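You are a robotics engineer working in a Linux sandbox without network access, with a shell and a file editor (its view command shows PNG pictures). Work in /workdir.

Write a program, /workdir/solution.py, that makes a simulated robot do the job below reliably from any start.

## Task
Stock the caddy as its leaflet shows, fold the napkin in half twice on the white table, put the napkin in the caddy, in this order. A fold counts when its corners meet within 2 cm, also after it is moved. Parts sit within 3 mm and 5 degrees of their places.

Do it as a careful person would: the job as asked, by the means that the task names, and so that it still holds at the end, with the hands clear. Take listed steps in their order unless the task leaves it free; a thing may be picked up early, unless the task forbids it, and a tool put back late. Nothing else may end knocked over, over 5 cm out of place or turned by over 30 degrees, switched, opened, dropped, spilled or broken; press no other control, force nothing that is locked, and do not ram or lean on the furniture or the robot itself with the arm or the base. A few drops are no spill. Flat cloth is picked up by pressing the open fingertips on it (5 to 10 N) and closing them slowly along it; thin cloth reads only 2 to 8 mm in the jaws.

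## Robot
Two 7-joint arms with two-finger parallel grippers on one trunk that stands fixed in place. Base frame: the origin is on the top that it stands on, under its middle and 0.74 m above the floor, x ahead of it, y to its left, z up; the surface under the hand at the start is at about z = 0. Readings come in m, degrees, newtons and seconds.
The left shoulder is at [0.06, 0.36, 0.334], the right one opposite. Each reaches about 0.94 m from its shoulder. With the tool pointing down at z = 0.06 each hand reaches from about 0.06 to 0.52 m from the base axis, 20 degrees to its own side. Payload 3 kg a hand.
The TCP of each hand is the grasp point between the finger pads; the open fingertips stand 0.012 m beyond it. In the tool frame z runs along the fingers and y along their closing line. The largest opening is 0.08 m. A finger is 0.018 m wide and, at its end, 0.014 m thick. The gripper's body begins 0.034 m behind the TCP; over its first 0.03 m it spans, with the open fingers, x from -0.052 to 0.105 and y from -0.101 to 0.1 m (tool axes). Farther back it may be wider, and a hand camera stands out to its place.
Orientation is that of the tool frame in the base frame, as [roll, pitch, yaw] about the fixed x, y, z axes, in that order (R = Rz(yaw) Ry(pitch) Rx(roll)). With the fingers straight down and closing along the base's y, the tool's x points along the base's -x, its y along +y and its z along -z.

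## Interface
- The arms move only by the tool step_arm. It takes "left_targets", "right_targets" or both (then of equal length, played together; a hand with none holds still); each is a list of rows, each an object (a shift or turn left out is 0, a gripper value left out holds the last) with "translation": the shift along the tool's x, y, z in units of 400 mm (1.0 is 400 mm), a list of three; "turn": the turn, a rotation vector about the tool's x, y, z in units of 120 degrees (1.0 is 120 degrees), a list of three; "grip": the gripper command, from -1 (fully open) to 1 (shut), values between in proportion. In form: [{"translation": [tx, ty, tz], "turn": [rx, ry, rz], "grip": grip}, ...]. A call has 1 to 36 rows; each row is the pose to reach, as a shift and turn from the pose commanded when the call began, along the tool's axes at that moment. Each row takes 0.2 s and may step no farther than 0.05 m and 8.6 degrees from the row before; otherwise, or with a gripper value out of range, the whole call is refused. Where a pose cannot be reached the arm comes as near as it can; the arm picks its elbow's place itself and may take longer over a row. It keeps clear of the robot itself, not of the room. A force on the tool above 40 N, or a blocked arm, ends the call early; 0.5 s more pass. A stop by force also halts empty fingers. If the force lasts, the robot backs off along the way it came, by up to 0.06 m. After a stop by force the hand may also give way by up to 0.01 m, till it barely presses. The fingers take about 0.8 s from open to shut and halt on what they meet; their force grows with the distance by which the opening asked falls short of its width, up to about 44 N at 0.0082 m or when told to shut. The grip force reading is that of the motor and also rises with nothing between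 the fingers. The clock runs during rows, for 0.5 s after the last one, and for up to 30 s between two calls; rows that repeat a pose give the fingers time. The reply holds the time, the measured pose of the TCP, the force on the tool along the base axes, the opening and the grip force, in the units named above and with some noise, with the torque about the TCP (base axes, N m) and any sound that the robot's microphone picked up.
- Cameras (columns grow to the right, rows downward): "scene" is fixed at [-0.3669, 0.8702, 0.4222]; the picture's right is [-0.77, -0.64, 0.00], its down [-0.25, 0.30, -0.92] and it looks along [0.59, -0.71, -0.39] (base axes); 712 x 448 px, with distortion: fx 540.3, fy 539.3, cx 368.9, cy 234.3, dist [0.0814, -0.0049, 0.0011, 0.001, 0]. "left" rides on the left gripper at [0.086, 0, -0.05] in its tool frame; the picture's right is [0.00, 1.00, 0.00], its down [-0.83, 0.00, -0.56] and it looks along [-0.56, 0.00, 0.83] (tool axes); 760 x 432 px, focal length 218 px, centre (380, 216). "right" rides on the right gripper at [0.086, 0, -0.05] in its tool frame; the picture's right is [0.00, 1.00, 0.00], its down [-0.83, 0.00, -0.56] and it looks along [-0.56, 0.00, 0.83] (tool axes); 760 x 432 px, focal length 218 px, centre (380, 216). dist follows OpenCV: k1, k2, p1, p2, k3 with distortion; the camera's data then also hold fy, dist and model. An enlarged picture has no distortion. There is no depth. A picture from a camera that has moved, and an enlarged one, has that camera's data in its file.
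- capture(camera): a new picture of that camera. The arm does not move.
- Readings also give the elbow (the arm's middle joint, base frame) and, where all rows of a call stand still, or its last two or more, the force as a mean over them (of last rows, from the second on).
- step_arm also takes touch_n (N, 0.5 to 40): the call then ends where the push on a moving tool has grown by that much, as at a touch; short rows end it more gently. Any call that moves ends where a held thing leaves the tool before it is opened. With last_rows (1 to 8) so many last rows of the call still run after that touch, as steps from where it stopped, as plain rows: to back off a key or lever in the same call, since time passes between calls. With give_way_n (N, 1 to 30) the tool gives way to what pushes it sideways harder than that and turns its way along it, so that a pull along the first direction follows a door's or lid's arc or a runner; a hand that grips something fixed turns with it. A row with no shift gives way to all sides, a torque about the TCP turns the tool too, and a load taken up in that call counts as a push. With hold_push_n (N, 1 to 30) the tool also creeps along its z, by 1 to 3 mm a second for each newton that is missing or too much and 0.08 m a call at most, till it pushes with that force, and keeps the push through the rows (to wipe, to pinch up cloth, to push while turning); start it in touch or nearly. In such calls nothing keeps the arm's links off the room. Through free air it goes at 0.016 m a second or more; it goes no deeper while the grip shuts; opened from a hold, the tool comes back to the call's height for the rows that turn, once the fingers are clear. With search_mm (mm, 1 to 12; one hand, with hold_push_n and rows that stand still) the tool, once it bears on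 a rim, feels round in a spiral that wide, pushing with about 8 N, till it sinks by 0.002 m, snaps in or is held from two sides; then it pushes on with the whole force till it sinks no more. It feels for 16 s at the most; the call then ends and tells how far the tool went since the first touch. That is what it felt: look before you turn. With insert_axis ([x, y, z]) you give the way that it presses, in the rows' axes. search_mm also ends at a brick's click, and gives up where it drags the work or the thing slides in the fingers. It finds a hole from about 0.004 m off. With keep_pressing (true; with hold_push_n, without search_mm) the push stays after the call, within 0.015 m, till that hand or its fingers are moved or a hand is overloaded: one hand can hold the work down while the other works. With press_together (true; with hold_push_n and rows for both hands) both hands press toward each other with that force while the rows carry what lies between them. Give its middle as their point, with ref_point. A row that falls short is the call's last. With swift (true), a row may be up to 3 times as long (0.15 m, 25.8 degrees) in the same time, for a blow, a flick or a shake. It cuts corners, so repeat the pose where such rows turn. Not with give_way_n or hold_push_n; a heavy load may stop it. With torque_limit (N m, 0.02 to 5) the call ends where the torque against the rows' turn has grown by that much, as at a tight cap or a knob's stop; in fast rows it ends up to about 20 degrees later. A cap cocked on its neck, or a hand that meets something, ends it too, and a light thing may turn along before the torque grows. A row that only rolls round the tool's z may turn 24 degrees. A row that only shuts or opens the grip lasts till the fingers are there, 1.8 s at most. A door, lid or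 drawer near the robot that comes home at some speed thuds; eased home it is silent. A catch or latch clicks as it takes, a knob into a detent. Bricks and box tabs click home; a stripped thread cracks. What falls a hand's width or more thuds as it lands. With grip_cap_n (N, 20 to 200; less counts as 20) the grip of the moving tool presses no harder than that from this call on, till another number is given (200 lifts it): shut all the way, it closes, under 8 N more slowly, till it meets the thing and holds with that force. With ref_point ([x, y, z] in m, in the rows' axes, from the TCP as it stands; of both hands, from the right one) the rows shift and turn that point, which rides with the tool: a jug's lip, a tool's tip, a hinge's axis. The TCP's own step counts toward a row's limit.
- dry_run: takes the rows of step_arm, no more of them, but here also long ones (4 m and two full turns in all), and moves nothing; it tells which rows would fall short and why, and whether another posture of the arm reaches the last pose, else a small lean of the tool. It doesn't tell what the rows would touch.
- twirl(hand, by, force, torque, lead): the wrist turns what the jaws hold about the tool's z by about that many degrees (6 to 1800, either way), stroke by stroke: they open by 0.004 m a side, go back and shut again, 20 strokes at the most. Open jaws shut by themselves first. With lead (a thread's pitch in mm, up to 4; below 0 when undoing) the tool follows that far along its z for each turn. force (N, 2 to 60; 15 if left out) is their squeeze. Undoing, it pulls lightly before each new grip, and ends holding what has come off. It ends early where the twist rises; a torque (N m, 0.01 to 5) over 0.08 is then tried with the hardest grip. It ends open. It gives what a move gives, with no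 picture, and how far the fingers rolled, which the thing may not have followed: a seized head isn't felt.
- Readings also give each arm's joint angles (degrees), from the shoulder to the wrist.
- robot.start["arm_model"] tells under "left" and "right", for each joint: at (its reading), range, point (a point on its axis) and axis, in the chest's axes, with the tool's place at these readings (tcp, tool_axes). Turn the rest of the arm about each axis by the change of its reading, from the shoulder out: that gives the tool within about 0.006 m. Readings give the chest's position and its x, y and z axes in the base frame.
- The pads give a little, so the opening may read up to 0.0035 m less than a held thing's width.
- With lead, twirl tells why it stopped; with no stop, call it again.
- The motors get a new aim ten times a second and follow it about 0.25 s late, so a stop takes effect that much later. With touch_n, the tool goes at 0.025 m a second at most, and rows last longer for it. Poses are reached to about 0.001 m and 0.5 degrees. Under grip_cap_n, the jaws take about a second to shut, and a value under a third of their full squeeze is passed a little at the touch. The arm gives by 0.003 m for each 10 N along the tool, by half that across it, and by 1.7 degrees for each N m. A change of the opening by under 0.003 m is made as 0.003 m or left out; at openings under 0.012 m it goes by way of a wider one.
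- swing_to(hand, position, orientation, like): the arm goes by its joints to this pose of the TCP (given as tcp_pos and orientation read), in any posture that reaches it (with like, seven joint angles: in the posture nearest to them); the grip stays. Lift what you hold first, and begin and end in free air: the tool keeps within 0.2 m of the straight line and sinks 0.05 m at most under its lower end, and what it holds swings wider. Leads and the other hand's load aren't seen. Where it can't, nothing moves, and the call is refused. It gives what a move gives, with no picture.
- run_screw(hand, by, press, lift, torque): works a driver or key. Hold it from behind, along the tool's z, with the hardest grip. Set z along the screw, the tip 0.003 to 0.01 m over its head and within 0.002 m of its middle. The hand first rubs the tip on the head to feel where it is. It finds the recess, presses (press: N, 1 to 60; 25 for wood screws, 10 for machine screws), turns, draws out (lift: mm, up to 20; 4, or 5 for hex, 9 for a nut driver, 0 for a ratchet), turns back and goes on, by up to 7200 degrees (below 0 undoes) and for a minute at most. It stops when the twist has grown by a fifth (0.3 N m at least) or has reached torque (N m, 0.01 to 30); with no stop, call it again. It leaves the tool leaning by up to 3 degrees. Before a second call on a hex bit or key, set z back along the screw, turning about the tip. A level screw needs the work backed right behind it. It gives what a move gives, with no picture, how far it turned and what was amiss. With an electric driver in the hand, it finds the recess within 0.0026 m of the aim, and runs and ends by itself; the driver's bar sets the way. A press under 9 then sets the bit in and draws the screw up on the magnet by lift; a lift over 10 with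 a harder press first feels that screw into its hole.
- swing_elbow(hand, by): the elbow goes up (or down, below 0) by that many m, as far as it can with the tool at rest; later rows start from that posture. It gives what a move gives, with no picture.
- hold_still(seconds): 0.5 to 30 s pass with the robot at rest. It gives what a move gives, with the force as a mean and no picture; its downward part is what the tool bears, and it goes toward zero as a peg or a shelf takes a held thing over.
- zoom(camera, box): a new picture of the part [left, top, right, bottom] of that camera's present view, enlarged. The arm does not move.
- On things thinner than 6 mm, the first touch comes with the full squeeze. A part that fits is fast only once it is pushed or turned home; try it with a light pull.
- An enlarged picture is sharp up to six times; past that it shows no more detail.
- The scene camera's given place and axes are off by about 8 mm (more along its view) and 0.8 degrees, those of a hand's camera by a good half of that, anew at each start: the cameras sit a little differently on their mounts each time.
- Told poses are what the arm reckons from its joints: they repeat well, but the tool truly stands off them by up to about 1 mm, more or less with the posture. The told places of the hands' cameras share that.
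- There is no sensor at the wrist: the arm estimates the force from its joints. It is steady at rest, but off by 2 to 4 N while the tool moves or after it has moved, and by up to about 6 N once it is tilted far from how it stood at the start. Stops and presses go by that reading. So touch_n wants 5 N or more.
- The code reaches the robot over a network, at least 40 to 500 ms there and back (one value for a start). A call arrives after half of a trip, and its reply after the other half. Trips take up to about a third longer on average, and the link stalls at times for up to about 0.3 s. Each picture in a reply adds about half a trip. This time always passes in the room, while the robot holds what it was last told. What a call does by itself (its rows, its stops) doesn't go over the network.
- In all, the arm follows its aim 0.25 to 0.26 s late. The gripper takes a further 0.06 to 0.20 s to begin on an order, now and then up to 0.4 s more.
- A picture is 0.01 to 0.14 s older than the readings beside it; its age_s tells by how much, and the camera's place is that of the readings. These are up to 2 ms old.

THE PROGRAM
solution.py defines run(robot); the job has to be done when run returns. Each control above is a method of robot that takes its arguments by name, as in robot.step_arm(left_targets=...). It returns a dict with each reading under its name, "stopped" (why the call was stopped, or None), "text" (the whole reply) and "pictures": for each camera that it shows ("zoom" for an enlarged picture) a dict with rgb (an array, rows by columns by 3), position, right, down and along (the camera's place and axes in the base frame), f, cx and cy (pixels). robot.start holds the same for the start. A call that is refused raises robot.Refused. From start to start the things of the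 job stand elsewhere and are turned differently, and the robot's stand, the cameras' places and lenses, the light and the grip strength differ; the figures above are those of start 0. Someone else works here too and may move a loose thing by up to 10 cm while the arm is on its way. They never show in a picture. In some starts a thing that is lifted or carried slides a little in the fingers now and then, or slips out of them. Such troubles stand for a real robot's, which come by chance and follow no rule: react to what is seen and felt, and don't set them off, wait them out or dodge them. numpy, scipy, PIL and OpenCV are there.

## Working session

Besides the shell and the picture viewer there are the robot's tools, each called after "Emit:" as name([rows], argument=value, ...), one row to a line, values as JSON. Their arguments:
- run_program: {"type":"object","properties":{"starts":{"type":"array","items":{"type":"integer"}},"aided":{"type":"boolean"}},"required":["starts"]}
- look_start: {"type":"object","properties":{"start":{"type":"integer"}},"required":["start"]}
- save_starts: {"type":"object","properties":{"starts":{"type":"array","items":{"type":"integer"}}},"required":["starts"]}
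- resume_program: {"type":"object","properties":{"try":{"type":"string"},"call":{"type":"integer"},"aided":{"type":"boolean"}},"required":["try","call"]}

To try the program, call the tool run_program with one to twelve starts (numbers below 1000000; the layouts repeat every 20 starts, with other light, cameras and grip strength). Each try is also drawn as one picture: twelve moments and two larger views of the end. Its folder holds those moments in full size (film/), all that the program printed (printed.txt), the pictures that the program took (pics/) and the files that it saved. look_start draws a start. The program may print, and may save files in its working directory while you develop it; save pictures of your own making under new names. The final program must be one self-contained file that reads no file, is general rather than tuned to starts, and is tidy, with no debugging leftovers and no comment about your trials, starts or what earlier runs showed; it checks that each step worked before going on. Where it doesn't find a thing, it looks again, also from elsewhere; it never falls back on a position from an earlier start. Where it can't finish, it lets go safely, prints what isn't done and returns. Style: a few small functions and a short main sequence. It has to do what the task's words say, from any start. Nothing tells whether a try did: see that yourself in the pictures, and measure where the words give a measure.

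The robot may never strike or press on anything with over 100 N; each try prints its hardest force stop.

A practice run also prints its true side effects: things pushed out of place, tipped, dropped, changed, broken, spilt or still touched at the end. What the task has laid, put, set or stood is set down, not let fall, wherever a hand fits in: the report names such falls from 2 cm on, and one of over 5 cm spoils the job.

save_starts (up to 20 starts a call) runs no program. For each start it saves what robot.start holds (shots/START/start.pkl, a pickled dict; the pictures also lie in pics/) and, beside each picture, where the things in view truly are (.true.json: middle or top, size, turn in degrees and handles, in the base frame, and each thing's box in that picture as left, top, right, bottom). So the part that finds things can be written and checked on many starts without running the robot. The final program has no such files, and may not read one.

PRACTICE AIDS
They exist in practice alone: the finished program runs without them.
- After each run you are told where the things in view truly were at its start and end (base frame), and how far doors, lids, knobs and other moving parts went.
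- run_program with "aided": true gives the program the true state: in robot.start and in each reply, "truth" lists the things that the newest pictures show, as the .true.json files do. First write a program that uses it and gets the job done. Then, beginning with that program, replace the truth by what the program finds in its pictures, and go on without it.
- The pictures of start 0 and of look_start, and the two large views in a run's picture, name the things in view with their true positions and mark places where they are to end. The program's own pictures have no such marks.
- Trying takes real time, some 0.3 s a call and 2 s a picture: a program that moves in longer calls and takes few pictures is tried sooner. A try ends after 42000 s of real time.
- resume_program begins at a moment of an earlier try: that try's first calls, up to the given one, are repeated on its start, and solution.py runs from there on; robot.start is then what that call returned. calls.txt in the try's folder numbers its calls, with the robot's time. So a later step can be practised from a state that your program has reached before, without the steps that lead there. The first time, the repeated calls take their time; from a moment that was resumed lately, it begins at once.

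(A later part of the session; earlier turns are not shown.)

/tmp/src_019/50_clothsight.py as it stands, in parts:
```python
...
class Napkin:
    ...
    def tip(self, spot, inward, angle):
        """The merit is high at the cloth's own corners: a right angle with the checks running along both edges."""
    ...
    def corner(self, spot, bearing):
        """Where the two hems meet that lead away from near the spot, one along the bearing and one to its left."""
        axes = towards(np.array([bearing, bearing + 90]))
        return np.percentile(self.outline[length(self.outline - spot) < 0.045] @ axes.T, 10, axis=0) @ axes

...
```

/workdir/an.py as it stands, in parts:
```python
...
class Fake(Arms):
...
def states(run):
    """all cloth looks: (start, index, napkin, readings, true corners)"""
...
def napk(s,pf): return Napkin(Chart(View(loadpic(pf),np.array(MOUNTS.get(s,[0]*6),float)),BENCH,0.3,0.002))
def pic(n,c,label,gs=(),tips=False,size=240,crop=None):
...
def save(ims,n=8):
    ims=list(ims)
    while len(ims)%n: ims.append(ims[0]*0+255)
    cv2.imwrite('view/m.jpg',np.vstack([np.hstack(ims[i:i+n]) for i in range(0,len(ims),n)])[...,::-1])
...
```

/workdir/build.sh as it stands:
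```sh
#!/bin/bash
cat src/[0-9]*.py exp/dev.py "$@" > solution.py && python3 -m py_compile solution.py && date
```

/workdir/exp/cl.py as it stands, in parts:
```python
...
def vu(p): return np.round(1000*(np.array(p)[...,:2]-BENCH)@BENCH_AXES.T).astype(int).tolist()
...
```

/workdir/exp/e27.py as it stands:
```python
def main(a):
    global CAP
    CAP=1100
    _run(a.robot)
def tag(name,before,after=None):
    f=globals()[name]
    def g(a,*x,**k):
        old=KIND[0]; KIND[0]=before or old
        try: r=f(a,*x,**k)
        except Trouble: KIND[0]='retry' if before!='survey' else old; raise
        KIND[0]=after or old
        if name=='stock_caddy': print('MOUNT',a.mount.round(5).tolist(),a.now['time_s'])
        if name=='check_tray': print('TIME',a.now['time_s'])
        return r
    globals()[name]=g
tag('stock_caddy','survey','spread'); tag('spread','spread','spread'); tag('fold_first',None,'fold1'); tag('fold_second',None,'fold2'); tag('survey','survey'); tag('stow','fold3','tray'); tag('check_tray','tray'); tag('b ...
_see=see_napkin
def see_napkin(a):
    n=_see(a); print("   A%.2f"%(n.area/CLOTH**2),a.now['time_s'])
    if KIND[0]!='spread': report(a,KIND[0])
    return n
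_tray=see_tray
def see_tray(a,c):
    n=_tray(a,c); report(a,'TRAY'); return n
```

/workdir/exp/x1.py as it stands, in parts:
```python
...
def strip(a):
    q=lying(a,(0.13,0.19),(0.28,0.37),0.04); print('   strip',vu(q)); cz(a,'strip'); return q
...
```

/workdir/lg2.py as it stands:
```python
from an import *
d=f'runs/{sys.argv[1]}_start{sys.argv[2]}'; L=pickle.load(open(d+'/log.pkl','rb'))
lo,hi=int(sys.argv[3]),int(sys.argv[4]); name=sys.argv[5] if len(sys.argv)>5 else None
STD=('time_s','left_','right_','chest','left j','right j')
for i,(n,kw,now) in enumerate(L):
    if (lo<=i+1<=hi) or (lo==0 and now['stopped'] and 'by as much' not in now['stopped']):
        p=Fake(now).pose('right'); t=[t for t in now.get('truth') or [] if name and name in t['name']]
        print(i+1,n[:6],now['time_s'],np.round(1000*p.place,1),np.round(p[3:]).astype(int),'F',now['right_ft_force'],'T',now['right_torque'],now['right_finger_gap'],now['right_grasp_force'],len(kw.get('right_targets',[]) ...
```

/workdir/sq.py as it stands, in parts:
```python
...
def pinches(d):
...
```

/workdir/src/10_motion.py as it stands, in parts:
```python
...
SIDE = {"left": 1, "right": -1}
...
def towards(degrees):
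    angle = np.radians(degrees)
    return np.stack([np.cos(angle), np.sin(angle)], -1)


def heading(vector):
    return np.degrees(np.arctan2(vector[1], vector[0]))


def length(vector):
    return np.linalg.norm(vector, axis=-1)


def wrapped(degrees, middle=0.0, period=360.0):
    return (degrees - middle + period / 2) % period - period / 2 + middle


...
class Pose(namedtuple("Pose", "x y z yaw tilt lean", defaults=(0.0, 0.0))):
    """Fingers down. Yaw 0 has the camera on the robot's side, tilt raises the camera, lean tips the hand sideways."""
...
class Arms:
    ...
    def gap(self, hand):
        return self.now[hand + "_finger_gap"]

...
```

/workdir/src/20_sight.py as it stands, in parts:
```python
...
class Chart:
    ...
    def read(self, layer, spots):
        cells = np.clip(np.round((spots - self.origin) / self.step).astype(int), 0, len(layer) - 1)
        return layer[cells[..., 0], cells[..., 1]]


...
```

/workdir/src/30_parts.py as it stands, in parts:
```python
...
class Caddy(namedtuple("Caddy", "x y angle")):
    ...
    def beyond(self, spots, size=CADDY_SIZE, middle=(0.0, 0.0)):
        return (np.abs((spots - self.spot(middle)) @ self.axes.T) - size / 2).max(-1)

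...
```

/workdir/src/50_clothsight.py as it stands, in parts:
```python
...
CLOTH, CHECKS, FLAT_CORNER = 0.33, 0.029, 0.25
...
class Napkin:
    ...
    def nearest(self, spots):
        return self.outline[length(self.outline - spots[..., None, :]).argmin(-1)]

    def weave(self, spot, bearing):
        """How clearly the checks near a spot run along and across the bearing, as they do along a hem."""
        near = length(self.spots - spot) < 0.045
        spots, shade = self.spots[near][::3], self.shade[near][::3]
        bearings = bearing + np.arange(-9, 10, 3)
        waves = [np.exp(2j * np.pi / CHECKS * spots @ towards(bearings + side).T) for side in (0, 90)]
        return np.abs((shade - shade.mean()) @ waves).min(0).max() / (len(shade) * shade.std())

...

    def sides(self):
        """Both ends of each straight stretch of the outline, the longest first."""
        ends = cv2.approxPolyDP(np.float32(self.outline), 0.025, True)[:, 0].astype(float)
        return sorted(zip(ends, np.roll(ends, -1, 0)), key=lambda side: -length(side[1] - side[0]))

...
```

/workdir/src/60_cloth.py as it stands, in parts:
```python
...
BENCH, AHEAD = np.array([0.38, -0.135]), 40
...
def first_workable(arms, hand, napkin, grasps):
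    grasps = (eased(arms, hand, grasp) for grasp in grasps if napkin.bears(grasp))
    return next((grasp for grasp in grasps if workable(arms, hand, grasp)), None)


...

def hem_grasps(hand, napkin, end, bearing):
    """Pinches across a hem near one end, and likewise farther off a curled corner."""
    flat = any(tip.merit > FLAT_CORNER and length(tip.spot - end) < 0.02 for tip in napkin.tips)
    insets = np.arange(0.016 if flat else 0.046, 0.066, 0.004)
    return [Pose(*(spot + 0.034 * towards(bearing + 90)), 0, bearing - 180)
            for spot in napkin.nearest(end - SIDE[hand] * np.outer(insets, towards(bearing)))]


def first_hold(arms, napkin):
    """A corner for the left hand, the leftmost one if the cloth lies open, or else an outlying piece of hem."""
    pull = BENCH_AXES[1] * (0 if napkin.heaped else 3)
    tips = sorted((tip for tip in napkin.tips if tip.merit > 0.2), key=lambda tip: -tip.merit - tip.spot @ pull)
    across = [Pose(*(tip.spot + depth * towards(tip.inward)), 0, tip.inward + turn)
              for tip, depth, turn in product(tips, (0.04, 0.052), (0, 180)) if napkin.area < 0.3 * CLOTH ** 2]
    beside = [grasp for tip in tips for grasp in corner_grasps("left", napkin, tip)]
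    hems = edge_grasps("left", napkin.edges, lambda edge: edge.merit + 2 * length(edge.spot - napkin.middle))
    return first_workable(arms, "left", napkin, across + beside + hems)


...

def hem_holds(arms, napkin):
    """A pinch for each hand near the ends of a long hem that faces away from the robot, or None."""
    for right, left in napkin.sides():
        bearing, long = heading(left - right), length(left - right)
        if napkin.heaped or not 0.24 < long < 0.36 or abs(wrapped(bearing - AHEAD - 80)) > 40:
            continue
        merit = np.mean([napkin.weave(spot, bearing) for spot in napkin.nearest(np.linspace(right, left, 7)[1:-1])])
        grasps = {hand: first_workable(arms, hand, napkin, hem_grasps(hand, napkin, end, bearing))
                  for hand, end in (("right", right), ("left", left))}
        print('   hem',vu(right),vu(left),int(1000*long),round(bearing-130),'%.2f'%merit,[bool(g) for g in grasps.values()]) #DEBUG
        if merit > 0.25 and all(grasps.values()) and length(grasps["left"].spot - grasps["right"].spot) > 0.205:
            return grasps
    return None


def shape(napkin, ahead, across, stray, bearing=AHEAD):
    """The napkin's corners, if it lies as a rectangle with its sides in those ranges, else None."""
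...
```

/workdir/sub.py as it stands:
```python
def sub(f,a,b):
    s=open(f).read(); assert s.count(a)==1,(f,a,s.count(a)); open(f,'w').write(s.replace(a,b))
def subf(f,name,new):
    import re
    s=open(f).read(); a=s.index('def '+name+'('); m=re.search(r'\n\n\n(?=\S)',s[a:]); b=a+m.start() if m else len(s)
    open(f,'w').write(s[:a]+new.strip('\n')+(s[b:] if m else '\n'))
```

View /workdir/view/m.jpg

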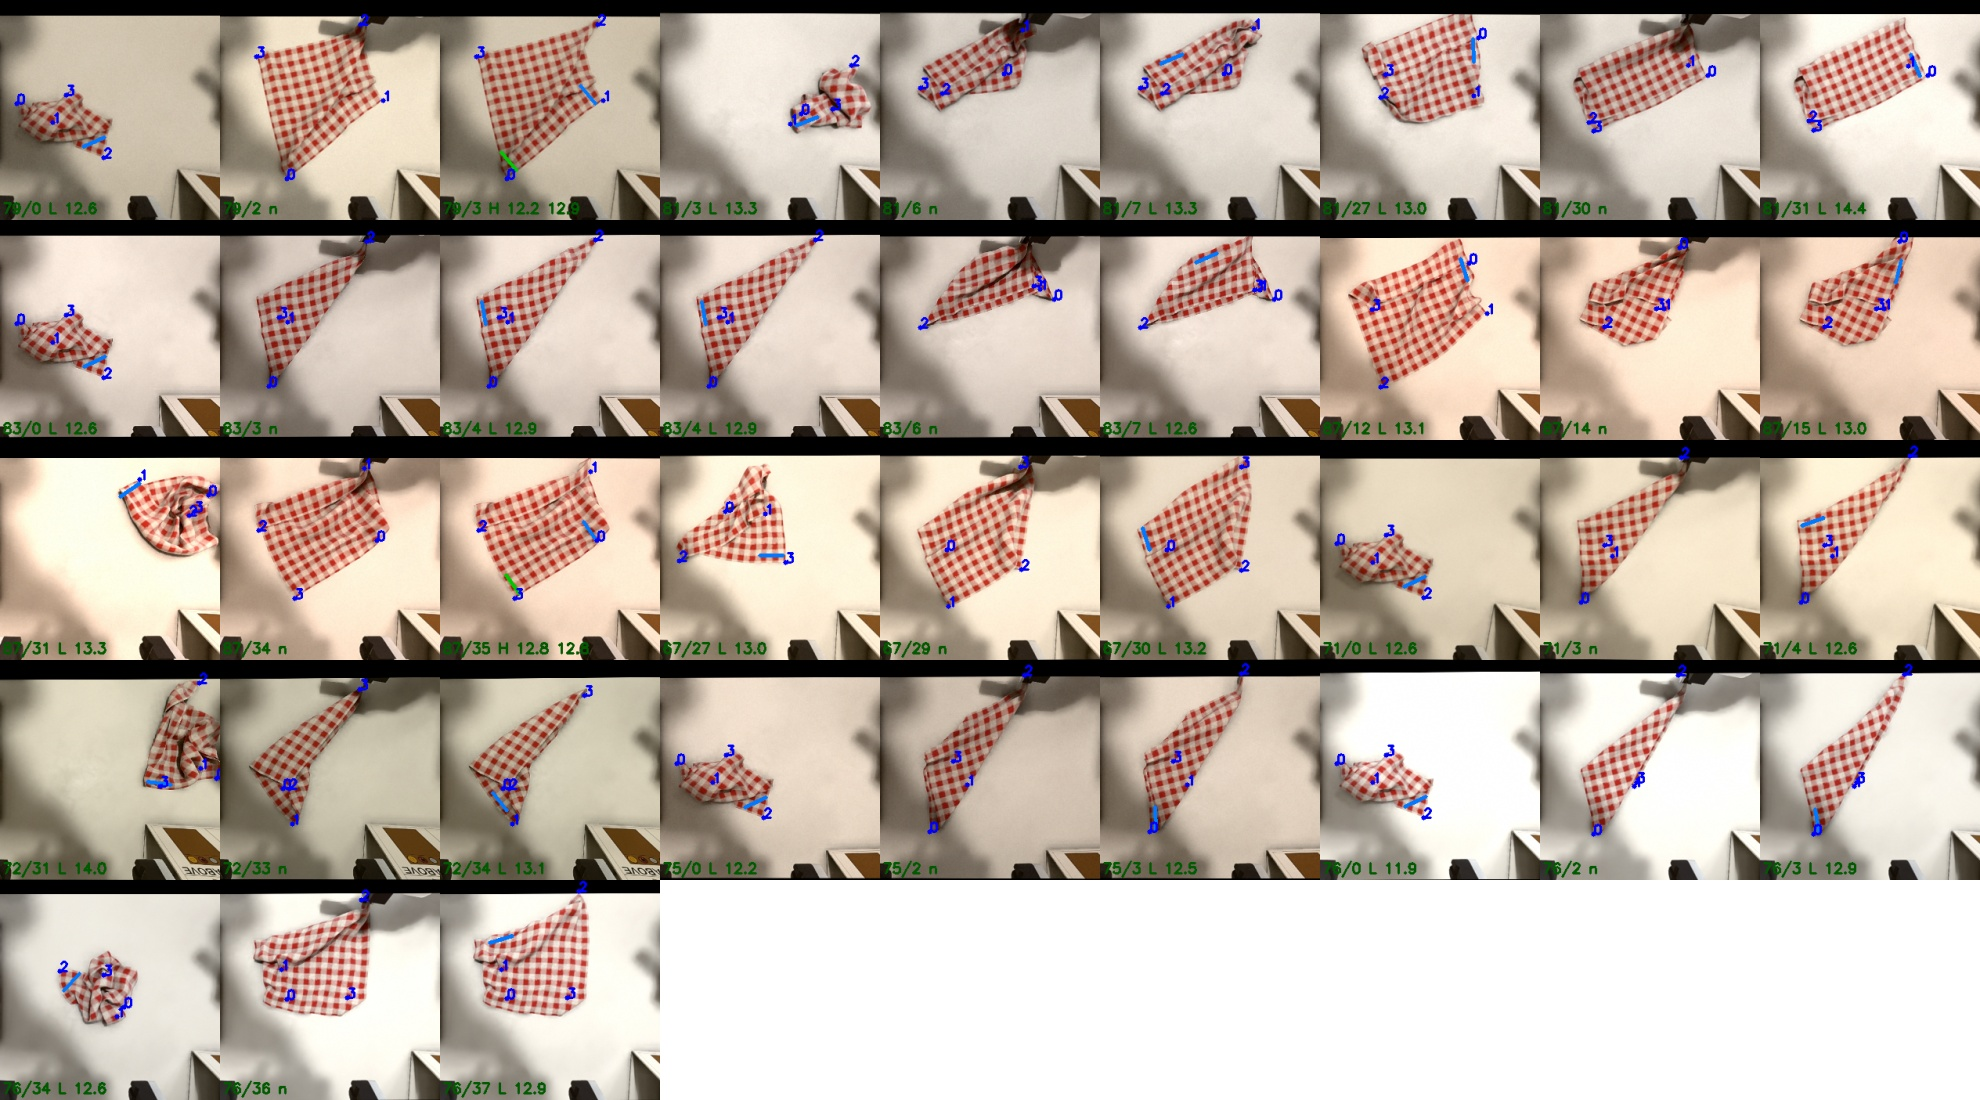

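```bash
cd /workdir && cp -r src src_bak_ctx22 && cat sub.py && python3 - <<'EOF'
from sub import *
f='src/60_cloth.py'
subf(f,'hem_grasps','''def hem_grasps(hand, napkin, end, bearing):
    """Pinches across a hem near one end, and likewise farther off a curled corner."""
    insets = np.arange(0.016 if napkin.flat_corner(end) else 0.046, 0.066, 0.004)
    spots = napkin.nearest(end - SIDE[hand] * np.outer(insets, towards(bearing)))
    return [Pose(*(spot + depth * towards(bearing + 90)), 0, bearing - 180)
            for depth, spot in product((0.034, 0.05, 0.065), spots)]
''')
subf(f,'hem_holds','''def hem_holds(arms, napkin):
    """A pinch for each hand near the ends of the far hem, or None. Where a corner is tucked in, one lies beyond."""
    for right, left in napkin.sides():
        bearing, long = heading(left - right), length(left - right)
        if napkin.heaped or not 0.16 < long < 0.36 or abs(wrapped(bearing - AHEAD - 80)) > 40:
            continue
        merit = np.mean([napkin.weave(spot, bearing) for spot in napkin.nearest(np.linspace(right, left, 7)[1:-1])])
        for extra in np.outer(np.arange(0, 0.35 - long, 0.02), towards(bearing)) if merit > 0.25 else []:
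            ends = (right, left + extra) if napkin.flat_corner(right) else (right - extra, left)
            grasps = {hand: first_workable(arms, hand, napkin, hem_grasps(hand, napkin, end, bearing))
                      for hand, end in zip(("right", "left"), ends)}
            if all(grasps.values()) and length(grasps["left"].spot - grasps["right"].spot) > 0.21:
                print('   hem',vu(right),vu(left),int(1000*long),round(bearing-130),'%.2f'%merit,int(1000*length(extra))) #DEBUG
                return grasps
    return None
''')
sub('src/50_clothsight.py','''    def sides(self):''','''    def flat_corner(self, spot):
        return any(tip.merit > FLAT_CORNER and length(tip.spot - spot) < 0.02 for tip in self.tips)

    def sides(self):''')
sub(f,"(0.04, 0.052), (0, 180))","(0.04, 0.044, 0.048, 0.052), (0, 180))")
EOF
cat > u12.py <<'EOF'
from an import *
import builtins,time
# states at which no smoothing was done: what would hem_holds do now
ims=[];same=0;T=0
for run in sys.argv[1].split(','):
  S=states(run)
  for st in sorted({s[0] for s in S}):
    d=f'runs/{run}_start{st}'
    M=[m for m in pickle.load(open(d+'/meta.pkl','rb')) if m[1]!='survey']; P=pinches(d)
    for s,j,k,pf,now,c in S:
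        a=Fake(now)
        if s!=st or k!='spread' or a.gap('left')<0.03: continue
        nx=M[j+1][0] if j+1<len(M) else 1e9
        hs={h for i,h,g,gap in P if M[j][0]<=i<nx}
        try: n=napk(s,pf)
        except Trouble: continue
        if n.heaped: continue
        p=builtins.print; builtins.print=lambda *a,**k:0; t=time.time(); g=hem_holds(a,n); T=max(T,time.time()-t); builtins.print=p
        if len(hs)==2 and g: same+=1; continue
        ims.append(pic(n,c,f'{s}/{j} A%.2f %d'%(n.area/CLOTH**2,len(hs)),list(g.values()) if g else [],False,size=240))
print(same,len(ims),T); save(ims[:48],8)
EOF
./build.sh exp/mounts.py exp/cl.py exp/e27.py; head -12 sq.py; python3 u12.py 109,108
```

```text
def sub(f,a,b):
    s=open(f).read(); assert s.count(a)==1,(f,a,s.count(a)); open(f,'w').write(s.replace(a,b))
def subf(f,name,new):
    import re
    s=open(f).read(); a=s.index('def '+name+'('); m=re.search(r'\n\n\n(?=\S)',s[a:]); b=a+m.start() if m else len(s)
    open(f,'w').write(s[:a]+new.strip('\n')+(s[b:] if m else '\n'))
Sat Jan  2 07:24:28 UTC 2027
from viz import *
def seq(d,kinds=None,sel=slice(None),reach=0.3,step=0.002,mid=(0.38,-0.135)):
    ims=[]
    for k,p,f,tr in [m for m in metas(d) if m[0]!='survey' and (kinds is None or m[0] in kinds)][sel]:
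        v=View(loadpic(f),np.zeros(6)); c=Chart(v,mid,reach,0.002,step)
        im=np.ascontiguousarray(c.rgb.astype(np.uint8))
        for t in [t for t in tr or [] if t['name']=='napkin']:
            for i,q in enumerate(t['own_corners']):
                cv2.circle(im,px(c,q),3,(0,0,255),1); cv2.putText(im,str(i),px(c,q),0,0.45,(0,0,255),1)
        cv2.putText(im,d.split('_')[-1]+' '+f.split('/')[-1][:3]+' '+k,(3,12),0,0.4,(0,255,0),1); ims.append(im)
    return ims
def drawg(im,c,g,col):
81 25 0.14063477516174316
```

View /workdir/view/m.jpg

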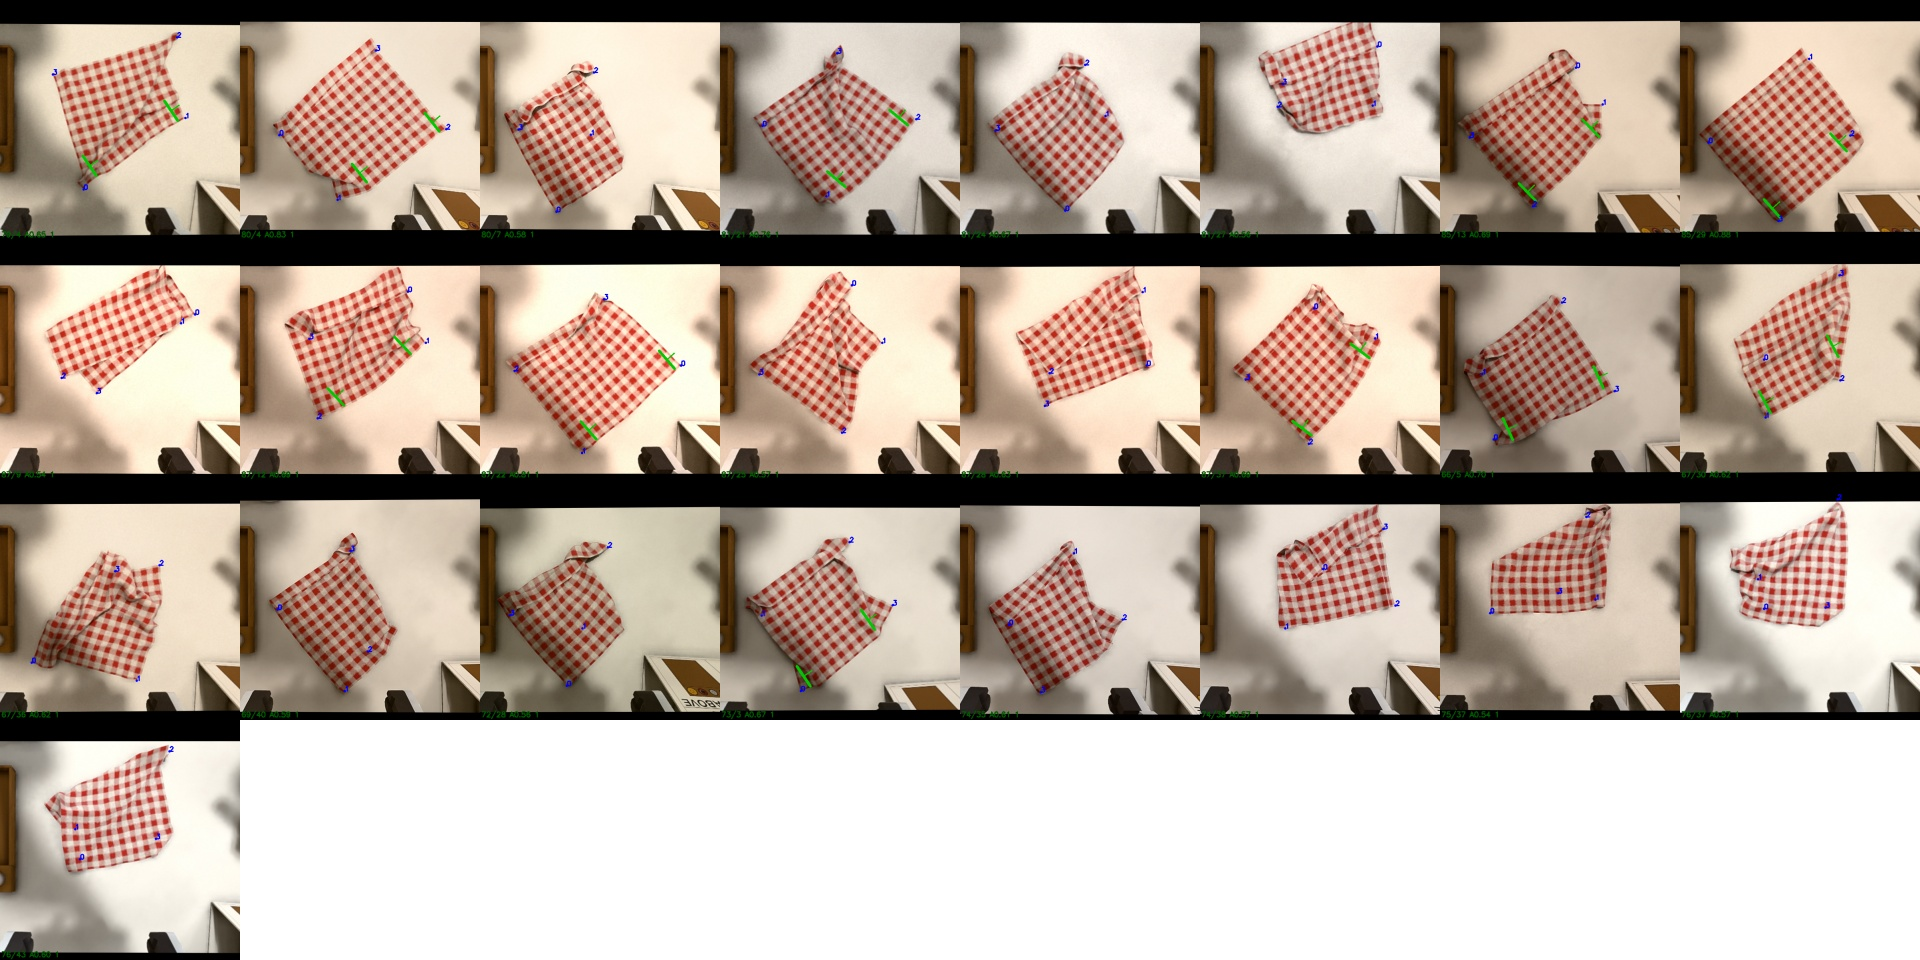

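```bash
cd /workdir && python3 - <<'EOF'
from sub import *
f='src/60_cloth.py'
subf(f,'hem_holds','''def far_hems(napkin):
    """The ends of each stretch of hem that faces away from the robot. A short one goes on past its tucked corner."""
    for right, left in napkin.sides():
        bearing, long = heading(left - right), length(left - right)
        merit = np.mean([napkin.weave(spot, bearing) for spot in napkin.nearest(np.linspace(right, left, 7)[1:-1])])
        if merit > 0.25 and 0.16 < long < 0.36 and abs(wrapped(bearing - AHEAD - 80)) < 40:
            for extra in np.outer(np.arange(5 if long < 0.26 else 1), 0.02 * towards(bearing)):
                yield (right, left + extra) if napkin.flat_corner(right) else (right - extra, left)


def hem_holds(arms, napkin):
    """A pinch for each hand near the ends of the far hem, or None."""
    for right, left in [] if napkin.heaped else far_hems(napkin):
        grasps = {hand: first_workable(arms, hand, napkin, hem_grasps(hand, napkin, end, heading(left - right)))
                  for hand, end in (("right", right), ("left", left))}
        if all(grasps.values()) and length(grasps["left"].spot - grasps["right"].spot) > 0.205:
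            print('   hem',vu(right),vu(left),int(1000*length(left-right))) #DEBUG
            return grasps
    return None
''')
EOF
./build.sh exp/mounts.py exp/cl.py exp/e27.py; python3 u12.py 109,108
python3 - <<'EOF'
import re,glob,numpy as np
rows=[]
for f in sorted(glob.glob('runs/*/printed.txt')):
    if int(f[5:8])<94: continue
    t=open(f).read()
    for l in t.split('\n'):
        m=re.findall(r'search (\d\.\d\d)/(\d\.\d\d)',l)
        if len(m)==8 and l.strip().endswith(tuple('0123456789')) and 'salt shaker' in l and float(l.split()[-1])<30: rows.append([[float(x) for x in p] for p in m])
        elif m and 'start89' not in f and 'start78' not in f: print(f[5:16],' '.join('/'.join(p) for p in m),l.split('search')[-1][10:])
R=np.array(rows); print(len(R)); print('min best',R[...,0].min(0)); print('5%',np.percentile(R[...,0],5,axis=0)); print('max second',R[...,1].max(0))
EOF
```

```text
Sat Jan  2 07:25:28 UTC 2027
79 27 0.13871479034423828
094_start43 0.53/0.31 0.31/0.22 0.54/0.11 salt cap 152.3
094_start43 0.52/0.32 0.32/0.21 0.55/0.11 salt cap 173.8
094_start43 0.51/0.31 0.31/0.20 0.58/0.10 salt cap 195.2
094_start46 0.35/0.13 0.27/0.02 0.54/0.11 0.50/0.14 0.56/0.54 0.54/0.19 0.61/0.11 pepper shaker 74.7
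094_start47 0.26/0.02 0.56/0.10 0.51/0.12 0.53/0.28 0.28/0.16 0.34/0.10 pepper shaker 82.5
094_start47 0.25/0.02 0.50/0.10 0.47/0.13 0.54/0.29 0.29/0.16 0.32/0.10 pepper shaker 111.0
094_start49 0.24/0.04 0.56/0.14 0.58/0.12 0.61/0.52 0.52/0.22 0.58/0.13 sauce bottle 106.0
094_start50 0.17/0.03 0.56/0.13 0.48/0.12 0.50/0.25 0.25/0.15 0.42/0.15 pepper shaker 91.0
094_start50 0.20/0.02 0.52/0.13 0.48/0.12 0.49/0.27 0.27/0.16 0.40/0.12 pepper shaker 118.4
094_start50 0.20/0.02 0.52/0.13 0.48/0.13 0.54/0.29 0.29/0.17 0.37/0.12 pepper shaker 147.2
094_start52 0.20/0.01 0.43/0.16 0.43/0.07 0.54/0.26 0.26/0.16 0.41/0.11 pepper shaker 81.4
094_start52 0.19/0.01 0.47/0.16 0.47/0.08 0.55/0.24 0.24/0.18 0.38/0.12 pepper shaker 106.6
094_start52 0.19/0.01 0.44/0.16 0.42/0.09 0.59/0.25 0.25/0.18 0.34/0.12 pepper shaker 131.6
103_start55 0.37/0.12 0.38/0.12 0.29/0.03 0.48/0.13 0.45/0.12 0.59/0.56 0.56/0.20 0.64/0.10 salt shaker 56.8
103_start58 0.04/0.04 0.29/0.00 0.50/0.12 0.46/0.13 0.56/0.56 0.56/0.20 0.67/0.09 sauce bottle 108.8
103_start59 0.57/0.13 0.49/0.13 0.63/0.38 0.38/0.15 0.34/0.10 sauce bottle 188.2
103_start61 0.26/0.16 0.23/0.13 0.07/0.03 0.35/0.34 0.31/0.20 0.22/0.10 0.37/0.25 0.45/0.14 0.69/0.55 0.55/0.42 0.49/0.17 salt shaker 31.7
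103_start61 0.31/0.12 0.33/0.11 0.25/0.03 0.55/0.11 0.45/0.12 0.60/0.53 0.53/0.21 0.55/0.13 salt shaker 76.5
103_start61 0.36/0.12 0.32/0.11 0.25/0.02 0.56/0.11 0.44/0.11 0.55/0.50 0.50/0.20 0.56/0.13 salt shaker 113.5
103_start61 0.53/0.12 0.44/0.11 0.59/0.51 0.51/0.21 0.55/0.10 honey pot 215.6
103_start62 0.45/0.21 0.57/0.11 pepper cap 203.4
103_start62 0.57/0.11 pepper cap 287.1
103_start62 0.58/0.11 pepper cap 364.8
103_start63 0.23/0.12 0.21/0.01 0.44/0.09 0.36/0.07 0.57/0.35 0.35/0.17 0.32/0.11 salt shaker 76.3
103_start63 0.23/0.12 0.22/0.01 0.45/0.09 0.44/0.09 0.54/0.33 0.33/0.16 0.30/0.11 salt shaker 170.8
103_start63 0.23/0.11 0.23/0.01 0.43/0.09 0.40/0.08 0.57/0.33 0.33/0.17 0.32/0.11 salt shaker 260.8
104_start43 0.26/0.04 0.55/0.11 0.47/0.12 0.57/0.50 0.50/0.21 0.59/0.15 sauce bottle 100.8
104_start43 0.34/0.11 sauce cap 282.0
104_start61 0.26/0.17 0.23/0.13 0.07/0.04 0.35/0.33 0.32/0.20 0.24/0.11 0.37/0.26 0.40/0.12 0.68/0.54 0.54/0.44 0.49/0.17 salt shaker 31.0
104_start61 0.33/0.13 0.33/0.11 0.24/0.01 0.56/0.11 0.43/0.11 0.60/0.54 0.54/0.21 0.56/0.13 salt shaker 76.7
104_start62 0.63/0.21 0.53/0.11 pepper cap 221.5
104_start62 0.67/0.24 0.57/0.17 pepper cap 276.9
104_start63 0.47/0.12 0.49/0.09 0.63/0.59 0.59/0.22 0.58/0.10 honey pot 243.3
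105_start62 0.43/0.21 0.59/0.11 [ 0.3389 -0.4855  0.006 ]
105_start62 0.24/0.24 0.59/0.17 [ 0.229  -0.6568  0.    ]
105_start62 0.20/0.19 0.58/0.11 [ 0.2604 -0.6629  0.    ]
106_start62 0.48/0.20 0.58/0.10 [ 0.3377 -0.4845  0.006 ]
106_start62 0.51/0.30 0.54/0.17 [ 0.3382 -0.4847  0.006 ]
106_start62 0.20/0.19 0.59/0.11 [ 0.2683 -0.657   0.    ]
107_start62 0.41/0.19 0.60/0.11 [ 0.339  -0.4855  0.006 ]
107_start62 0.40/0.25 0.58/0.14 [ 0.2592 -0.3004  0.    ]
108_start72 0.54/0.12 0.43/0.15 0.56/0.52 0.52/0.19 0.46/0.10 honey pot 168.9
52
min best [0.28 0.27 0.14 0.33 0.29 0.38 0.35 0.36]
5% [0.3055 0.2855 0.171  0.37   0.36   0.442  0.4    0.3955]
max second [0.15 0.16 0.07 0.17 0.16 0.62 0.22 0.15]
```

```bash
cd /workdir && ls runs/109_start78/pics | head -40; python3 lg2.py 109 78 58 66 'sauce bottle'; python3 - <<'EOF'
import cv2,glob,numpy as np
fs=sorted(glob.glob('runs/109_start78/pics/*.png'))[15:21]
ims=[cv2.resize(cv2.imread(f),(640,400)) for f in fs]
cv2.imwrite('view/m.jpg',np.vstack([np.hstack(ims[:3]),np.hstack(ims[3:])]))
EOF
python3 - <<'EOF'
import json,glob
for f in glob.glob('shots/1/*scene*.true.json')+glob.glob('shots/1/pics/*scene*.true.json'):
    for t in json.load(open(f)) if isinstance(json.load(open(f)),list) else json.load(open(f))['things']: print({k:v for k,v in t.items() if k not in('box','own_corners')})
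    break
EOF
```

```text
000_left.json
000_left.png
000_right.json
000_right.png
000_scene.json
000_scene.png
003_right.json
003_right.png
006_zoom.json
006_zoom.png
008_zoom.json
008_zoom.png
011_zoom.json
011_zoom.png
013_zoom.json
013_zoom.png
018_zoom.json
018_zoom.png
021_zoom.json
021_zoom.png
036_zoom.json
036_zoom.png
041_zoom.json
041_zoom.png
043_zoom.json
043_zoom.png
060_zoom.json
060_zoom.png
065_zoom.json
065_zoom.png
067_zoom.json
067_zoom.png
079_right.json
079_right.png
082_zoom.json
082_zoom.png
084_zoom.json
084_zoom.png
087_zoom.json
087_zoom.png
58 step_a 83.8 [ 401.8 -590.9  142.4] [-60   0   0] F [0.7, 0.5, -0.4] T [0.02, 0.02, -0.02] 0.0311 0.0 1  [([0.402, -0.592, 0.064], 0)]
59 step_a 85.8 [ 402.1 -590.7  111.5] [-60   0   0] F [0.7, 0.8, -0.8] T [-0.09, 0.0, 0.08] 0.0311 0.1 7  [([0.402, -0.592, 0.064], 0)]
60 step_a 86.9 [ 402.4 -591.2  111.5] [-60   0   0] F [1.8, -0.2, -0.7] T [-0.08, 0.18, 0.04] 0.017 35.9 1  [([0.403, -0.592, 0.064], 0)]
61 step_a 89.0 [ 463.  -555.3  160.1] [-60   0   0] F [0.7, -0.3, -0.9] T [0.0, -0.06, 0.01] 0.0 27.8 9 8row 8 (the held thing left the tool; the comma [([0.377, -0.595, 0.026], 90)]
62 step_a 90.2 [ 462.9 -555.2  159.9] [-60   0   0] F [0.4, 0.1, -0.6] T [-0.03, -0.05, -0.01] 0.0289 0.0 1  [([0.381, -0.612, 0.025], 90)]
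63 step_a 91.3 [ 462.2 -555.1  200.9] [-60   0   0] F [-0.7, 1.3, -1.0] T [-0.09, -0.07, -0.19] 0.0289 0.1 2  [([0.381, -0.612, 0.025], 90)]
64 step_a 93.8 [ 461.  -419.9  299.6] [ 0 30  0] F [1.0, 1.0, 0.0] T [-0.11, -0.18, 0.38] 0.0289 0.1 9  [([0.381, -0.612, 0.025], 90)]
65 captur 93.8 [ 461.  -419.9  299.6] [ 0 30  0] F [1.0, 1.0, 0.0] T [-0.11, -0.18, 0.38] 0.0289 0.1 0  [([0.381, -0.612, 0.025], 90)]
66 step_a 98.6 [ 370.7 -517.5  208.9] [138   0   0] F [0.3, -0.1, -0.9] T [0.02, 0.03, -0.02] 0.0289 0.1 19  [([0.381, -0.612, 0.025], 90)]
{'name': 'white salt shaker', 'centre': [0.402, -0.447, 0.04], 'size': [0.035, 0.035, 0.068], 'yaw': 90.0, 'tilt': 0, 'foot_top_z': [0.006, 0.074]}
{'name': 'black pepper shaker', 'centre': [0.402, -0.52, 0.04], 'size': [0.035, 0.035, 0.068], 'yaw': 90.0, 'tilt': 0, 'foot_top_z': [0.006, 0.074]}
{'name': 'hot sauce bottle', 'centre': [0.402, -0.593, 0.064], 'size': [0.039, 0.039, 0.115], 'yaw': -90.0, 'tilt': 0, 'foot_top_z': [0.006, 0.121]}
{'name': 'honey pot', 'centre': [0.328, -0.56, 0.031], 'size': [0.045, 0.045, 0.05], 'yaw': 90.0, 'tilt': 0, 'foot_top_z': [0.006, 0.056]}
{'name': 'honey pot lid', 'centre': [0.328, -0.48, 0.021], 'size': [0.045, 0.045, 0.029], 'yaw': 90.0, 'tilt': 0, 'foot_top_z': [0.006, 0.035]}
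{'name': 'steel shaker cap', 'centre': [0.254, -0.447, 0.014], 'size': [0.034, 0.034, 0.015], 'yaw': 90.0, 'tilt': 0, 'foot_top_z': [0.006, 0.021]}
{'name': 'steel shaker cap', 'centre': [0.254, -0.52, 0.014], 'size': [0.034, 0.034, 0.015], 'yaw': 90.0, 'tilt': 0, 'foot_top_z': [0.006, 0.021]}
{'name': 'black sauce cap', 'centre': [0.254, -0.593, 0.015], 'size': [0.024, 0.024, 0.018], 'yaw': 90.0, 'tilt': 0, 'foot_top_z': [0.006, 0.024]}
{'name': 'napkin', 'centre': [0.411, -0.239, 0.024], 'corners': [[0.364, -0.354, 0.004], [0.427, -0.335, 0.037], [0.502, -0.132, 0.001], [0.403, -0.113, 0.015]], 'top_z': 0.069, 'lies_open': 0.22}
{'name': 'white table', 'top': [0.365, -0.085, 0.0], 'size': [1.19, 0.83], 'yaw': -90.0}
{'name': 'caddy', 'top': [0.328, -0.52, 0.006], 'size': [0.228, 0.234], 'yaw': -90.0}
{'name': 'wooden table caddy', 'centre': [0.357, -0.52, 0.011], 'size': [0.24, 0.304, 0.022], 'yaw': -90.0, 'tilt': 0, 'foot_top_z': [0.0, 0.022]}
{'name': 'leaflet', 'centre': [0.632, 0.268, 0.133], 'size': [0.42, 0.193, 0.265], 'yaw': -95.0, 'tilt': 0, 'foot_top_z': [0.0, 0.265]}
```

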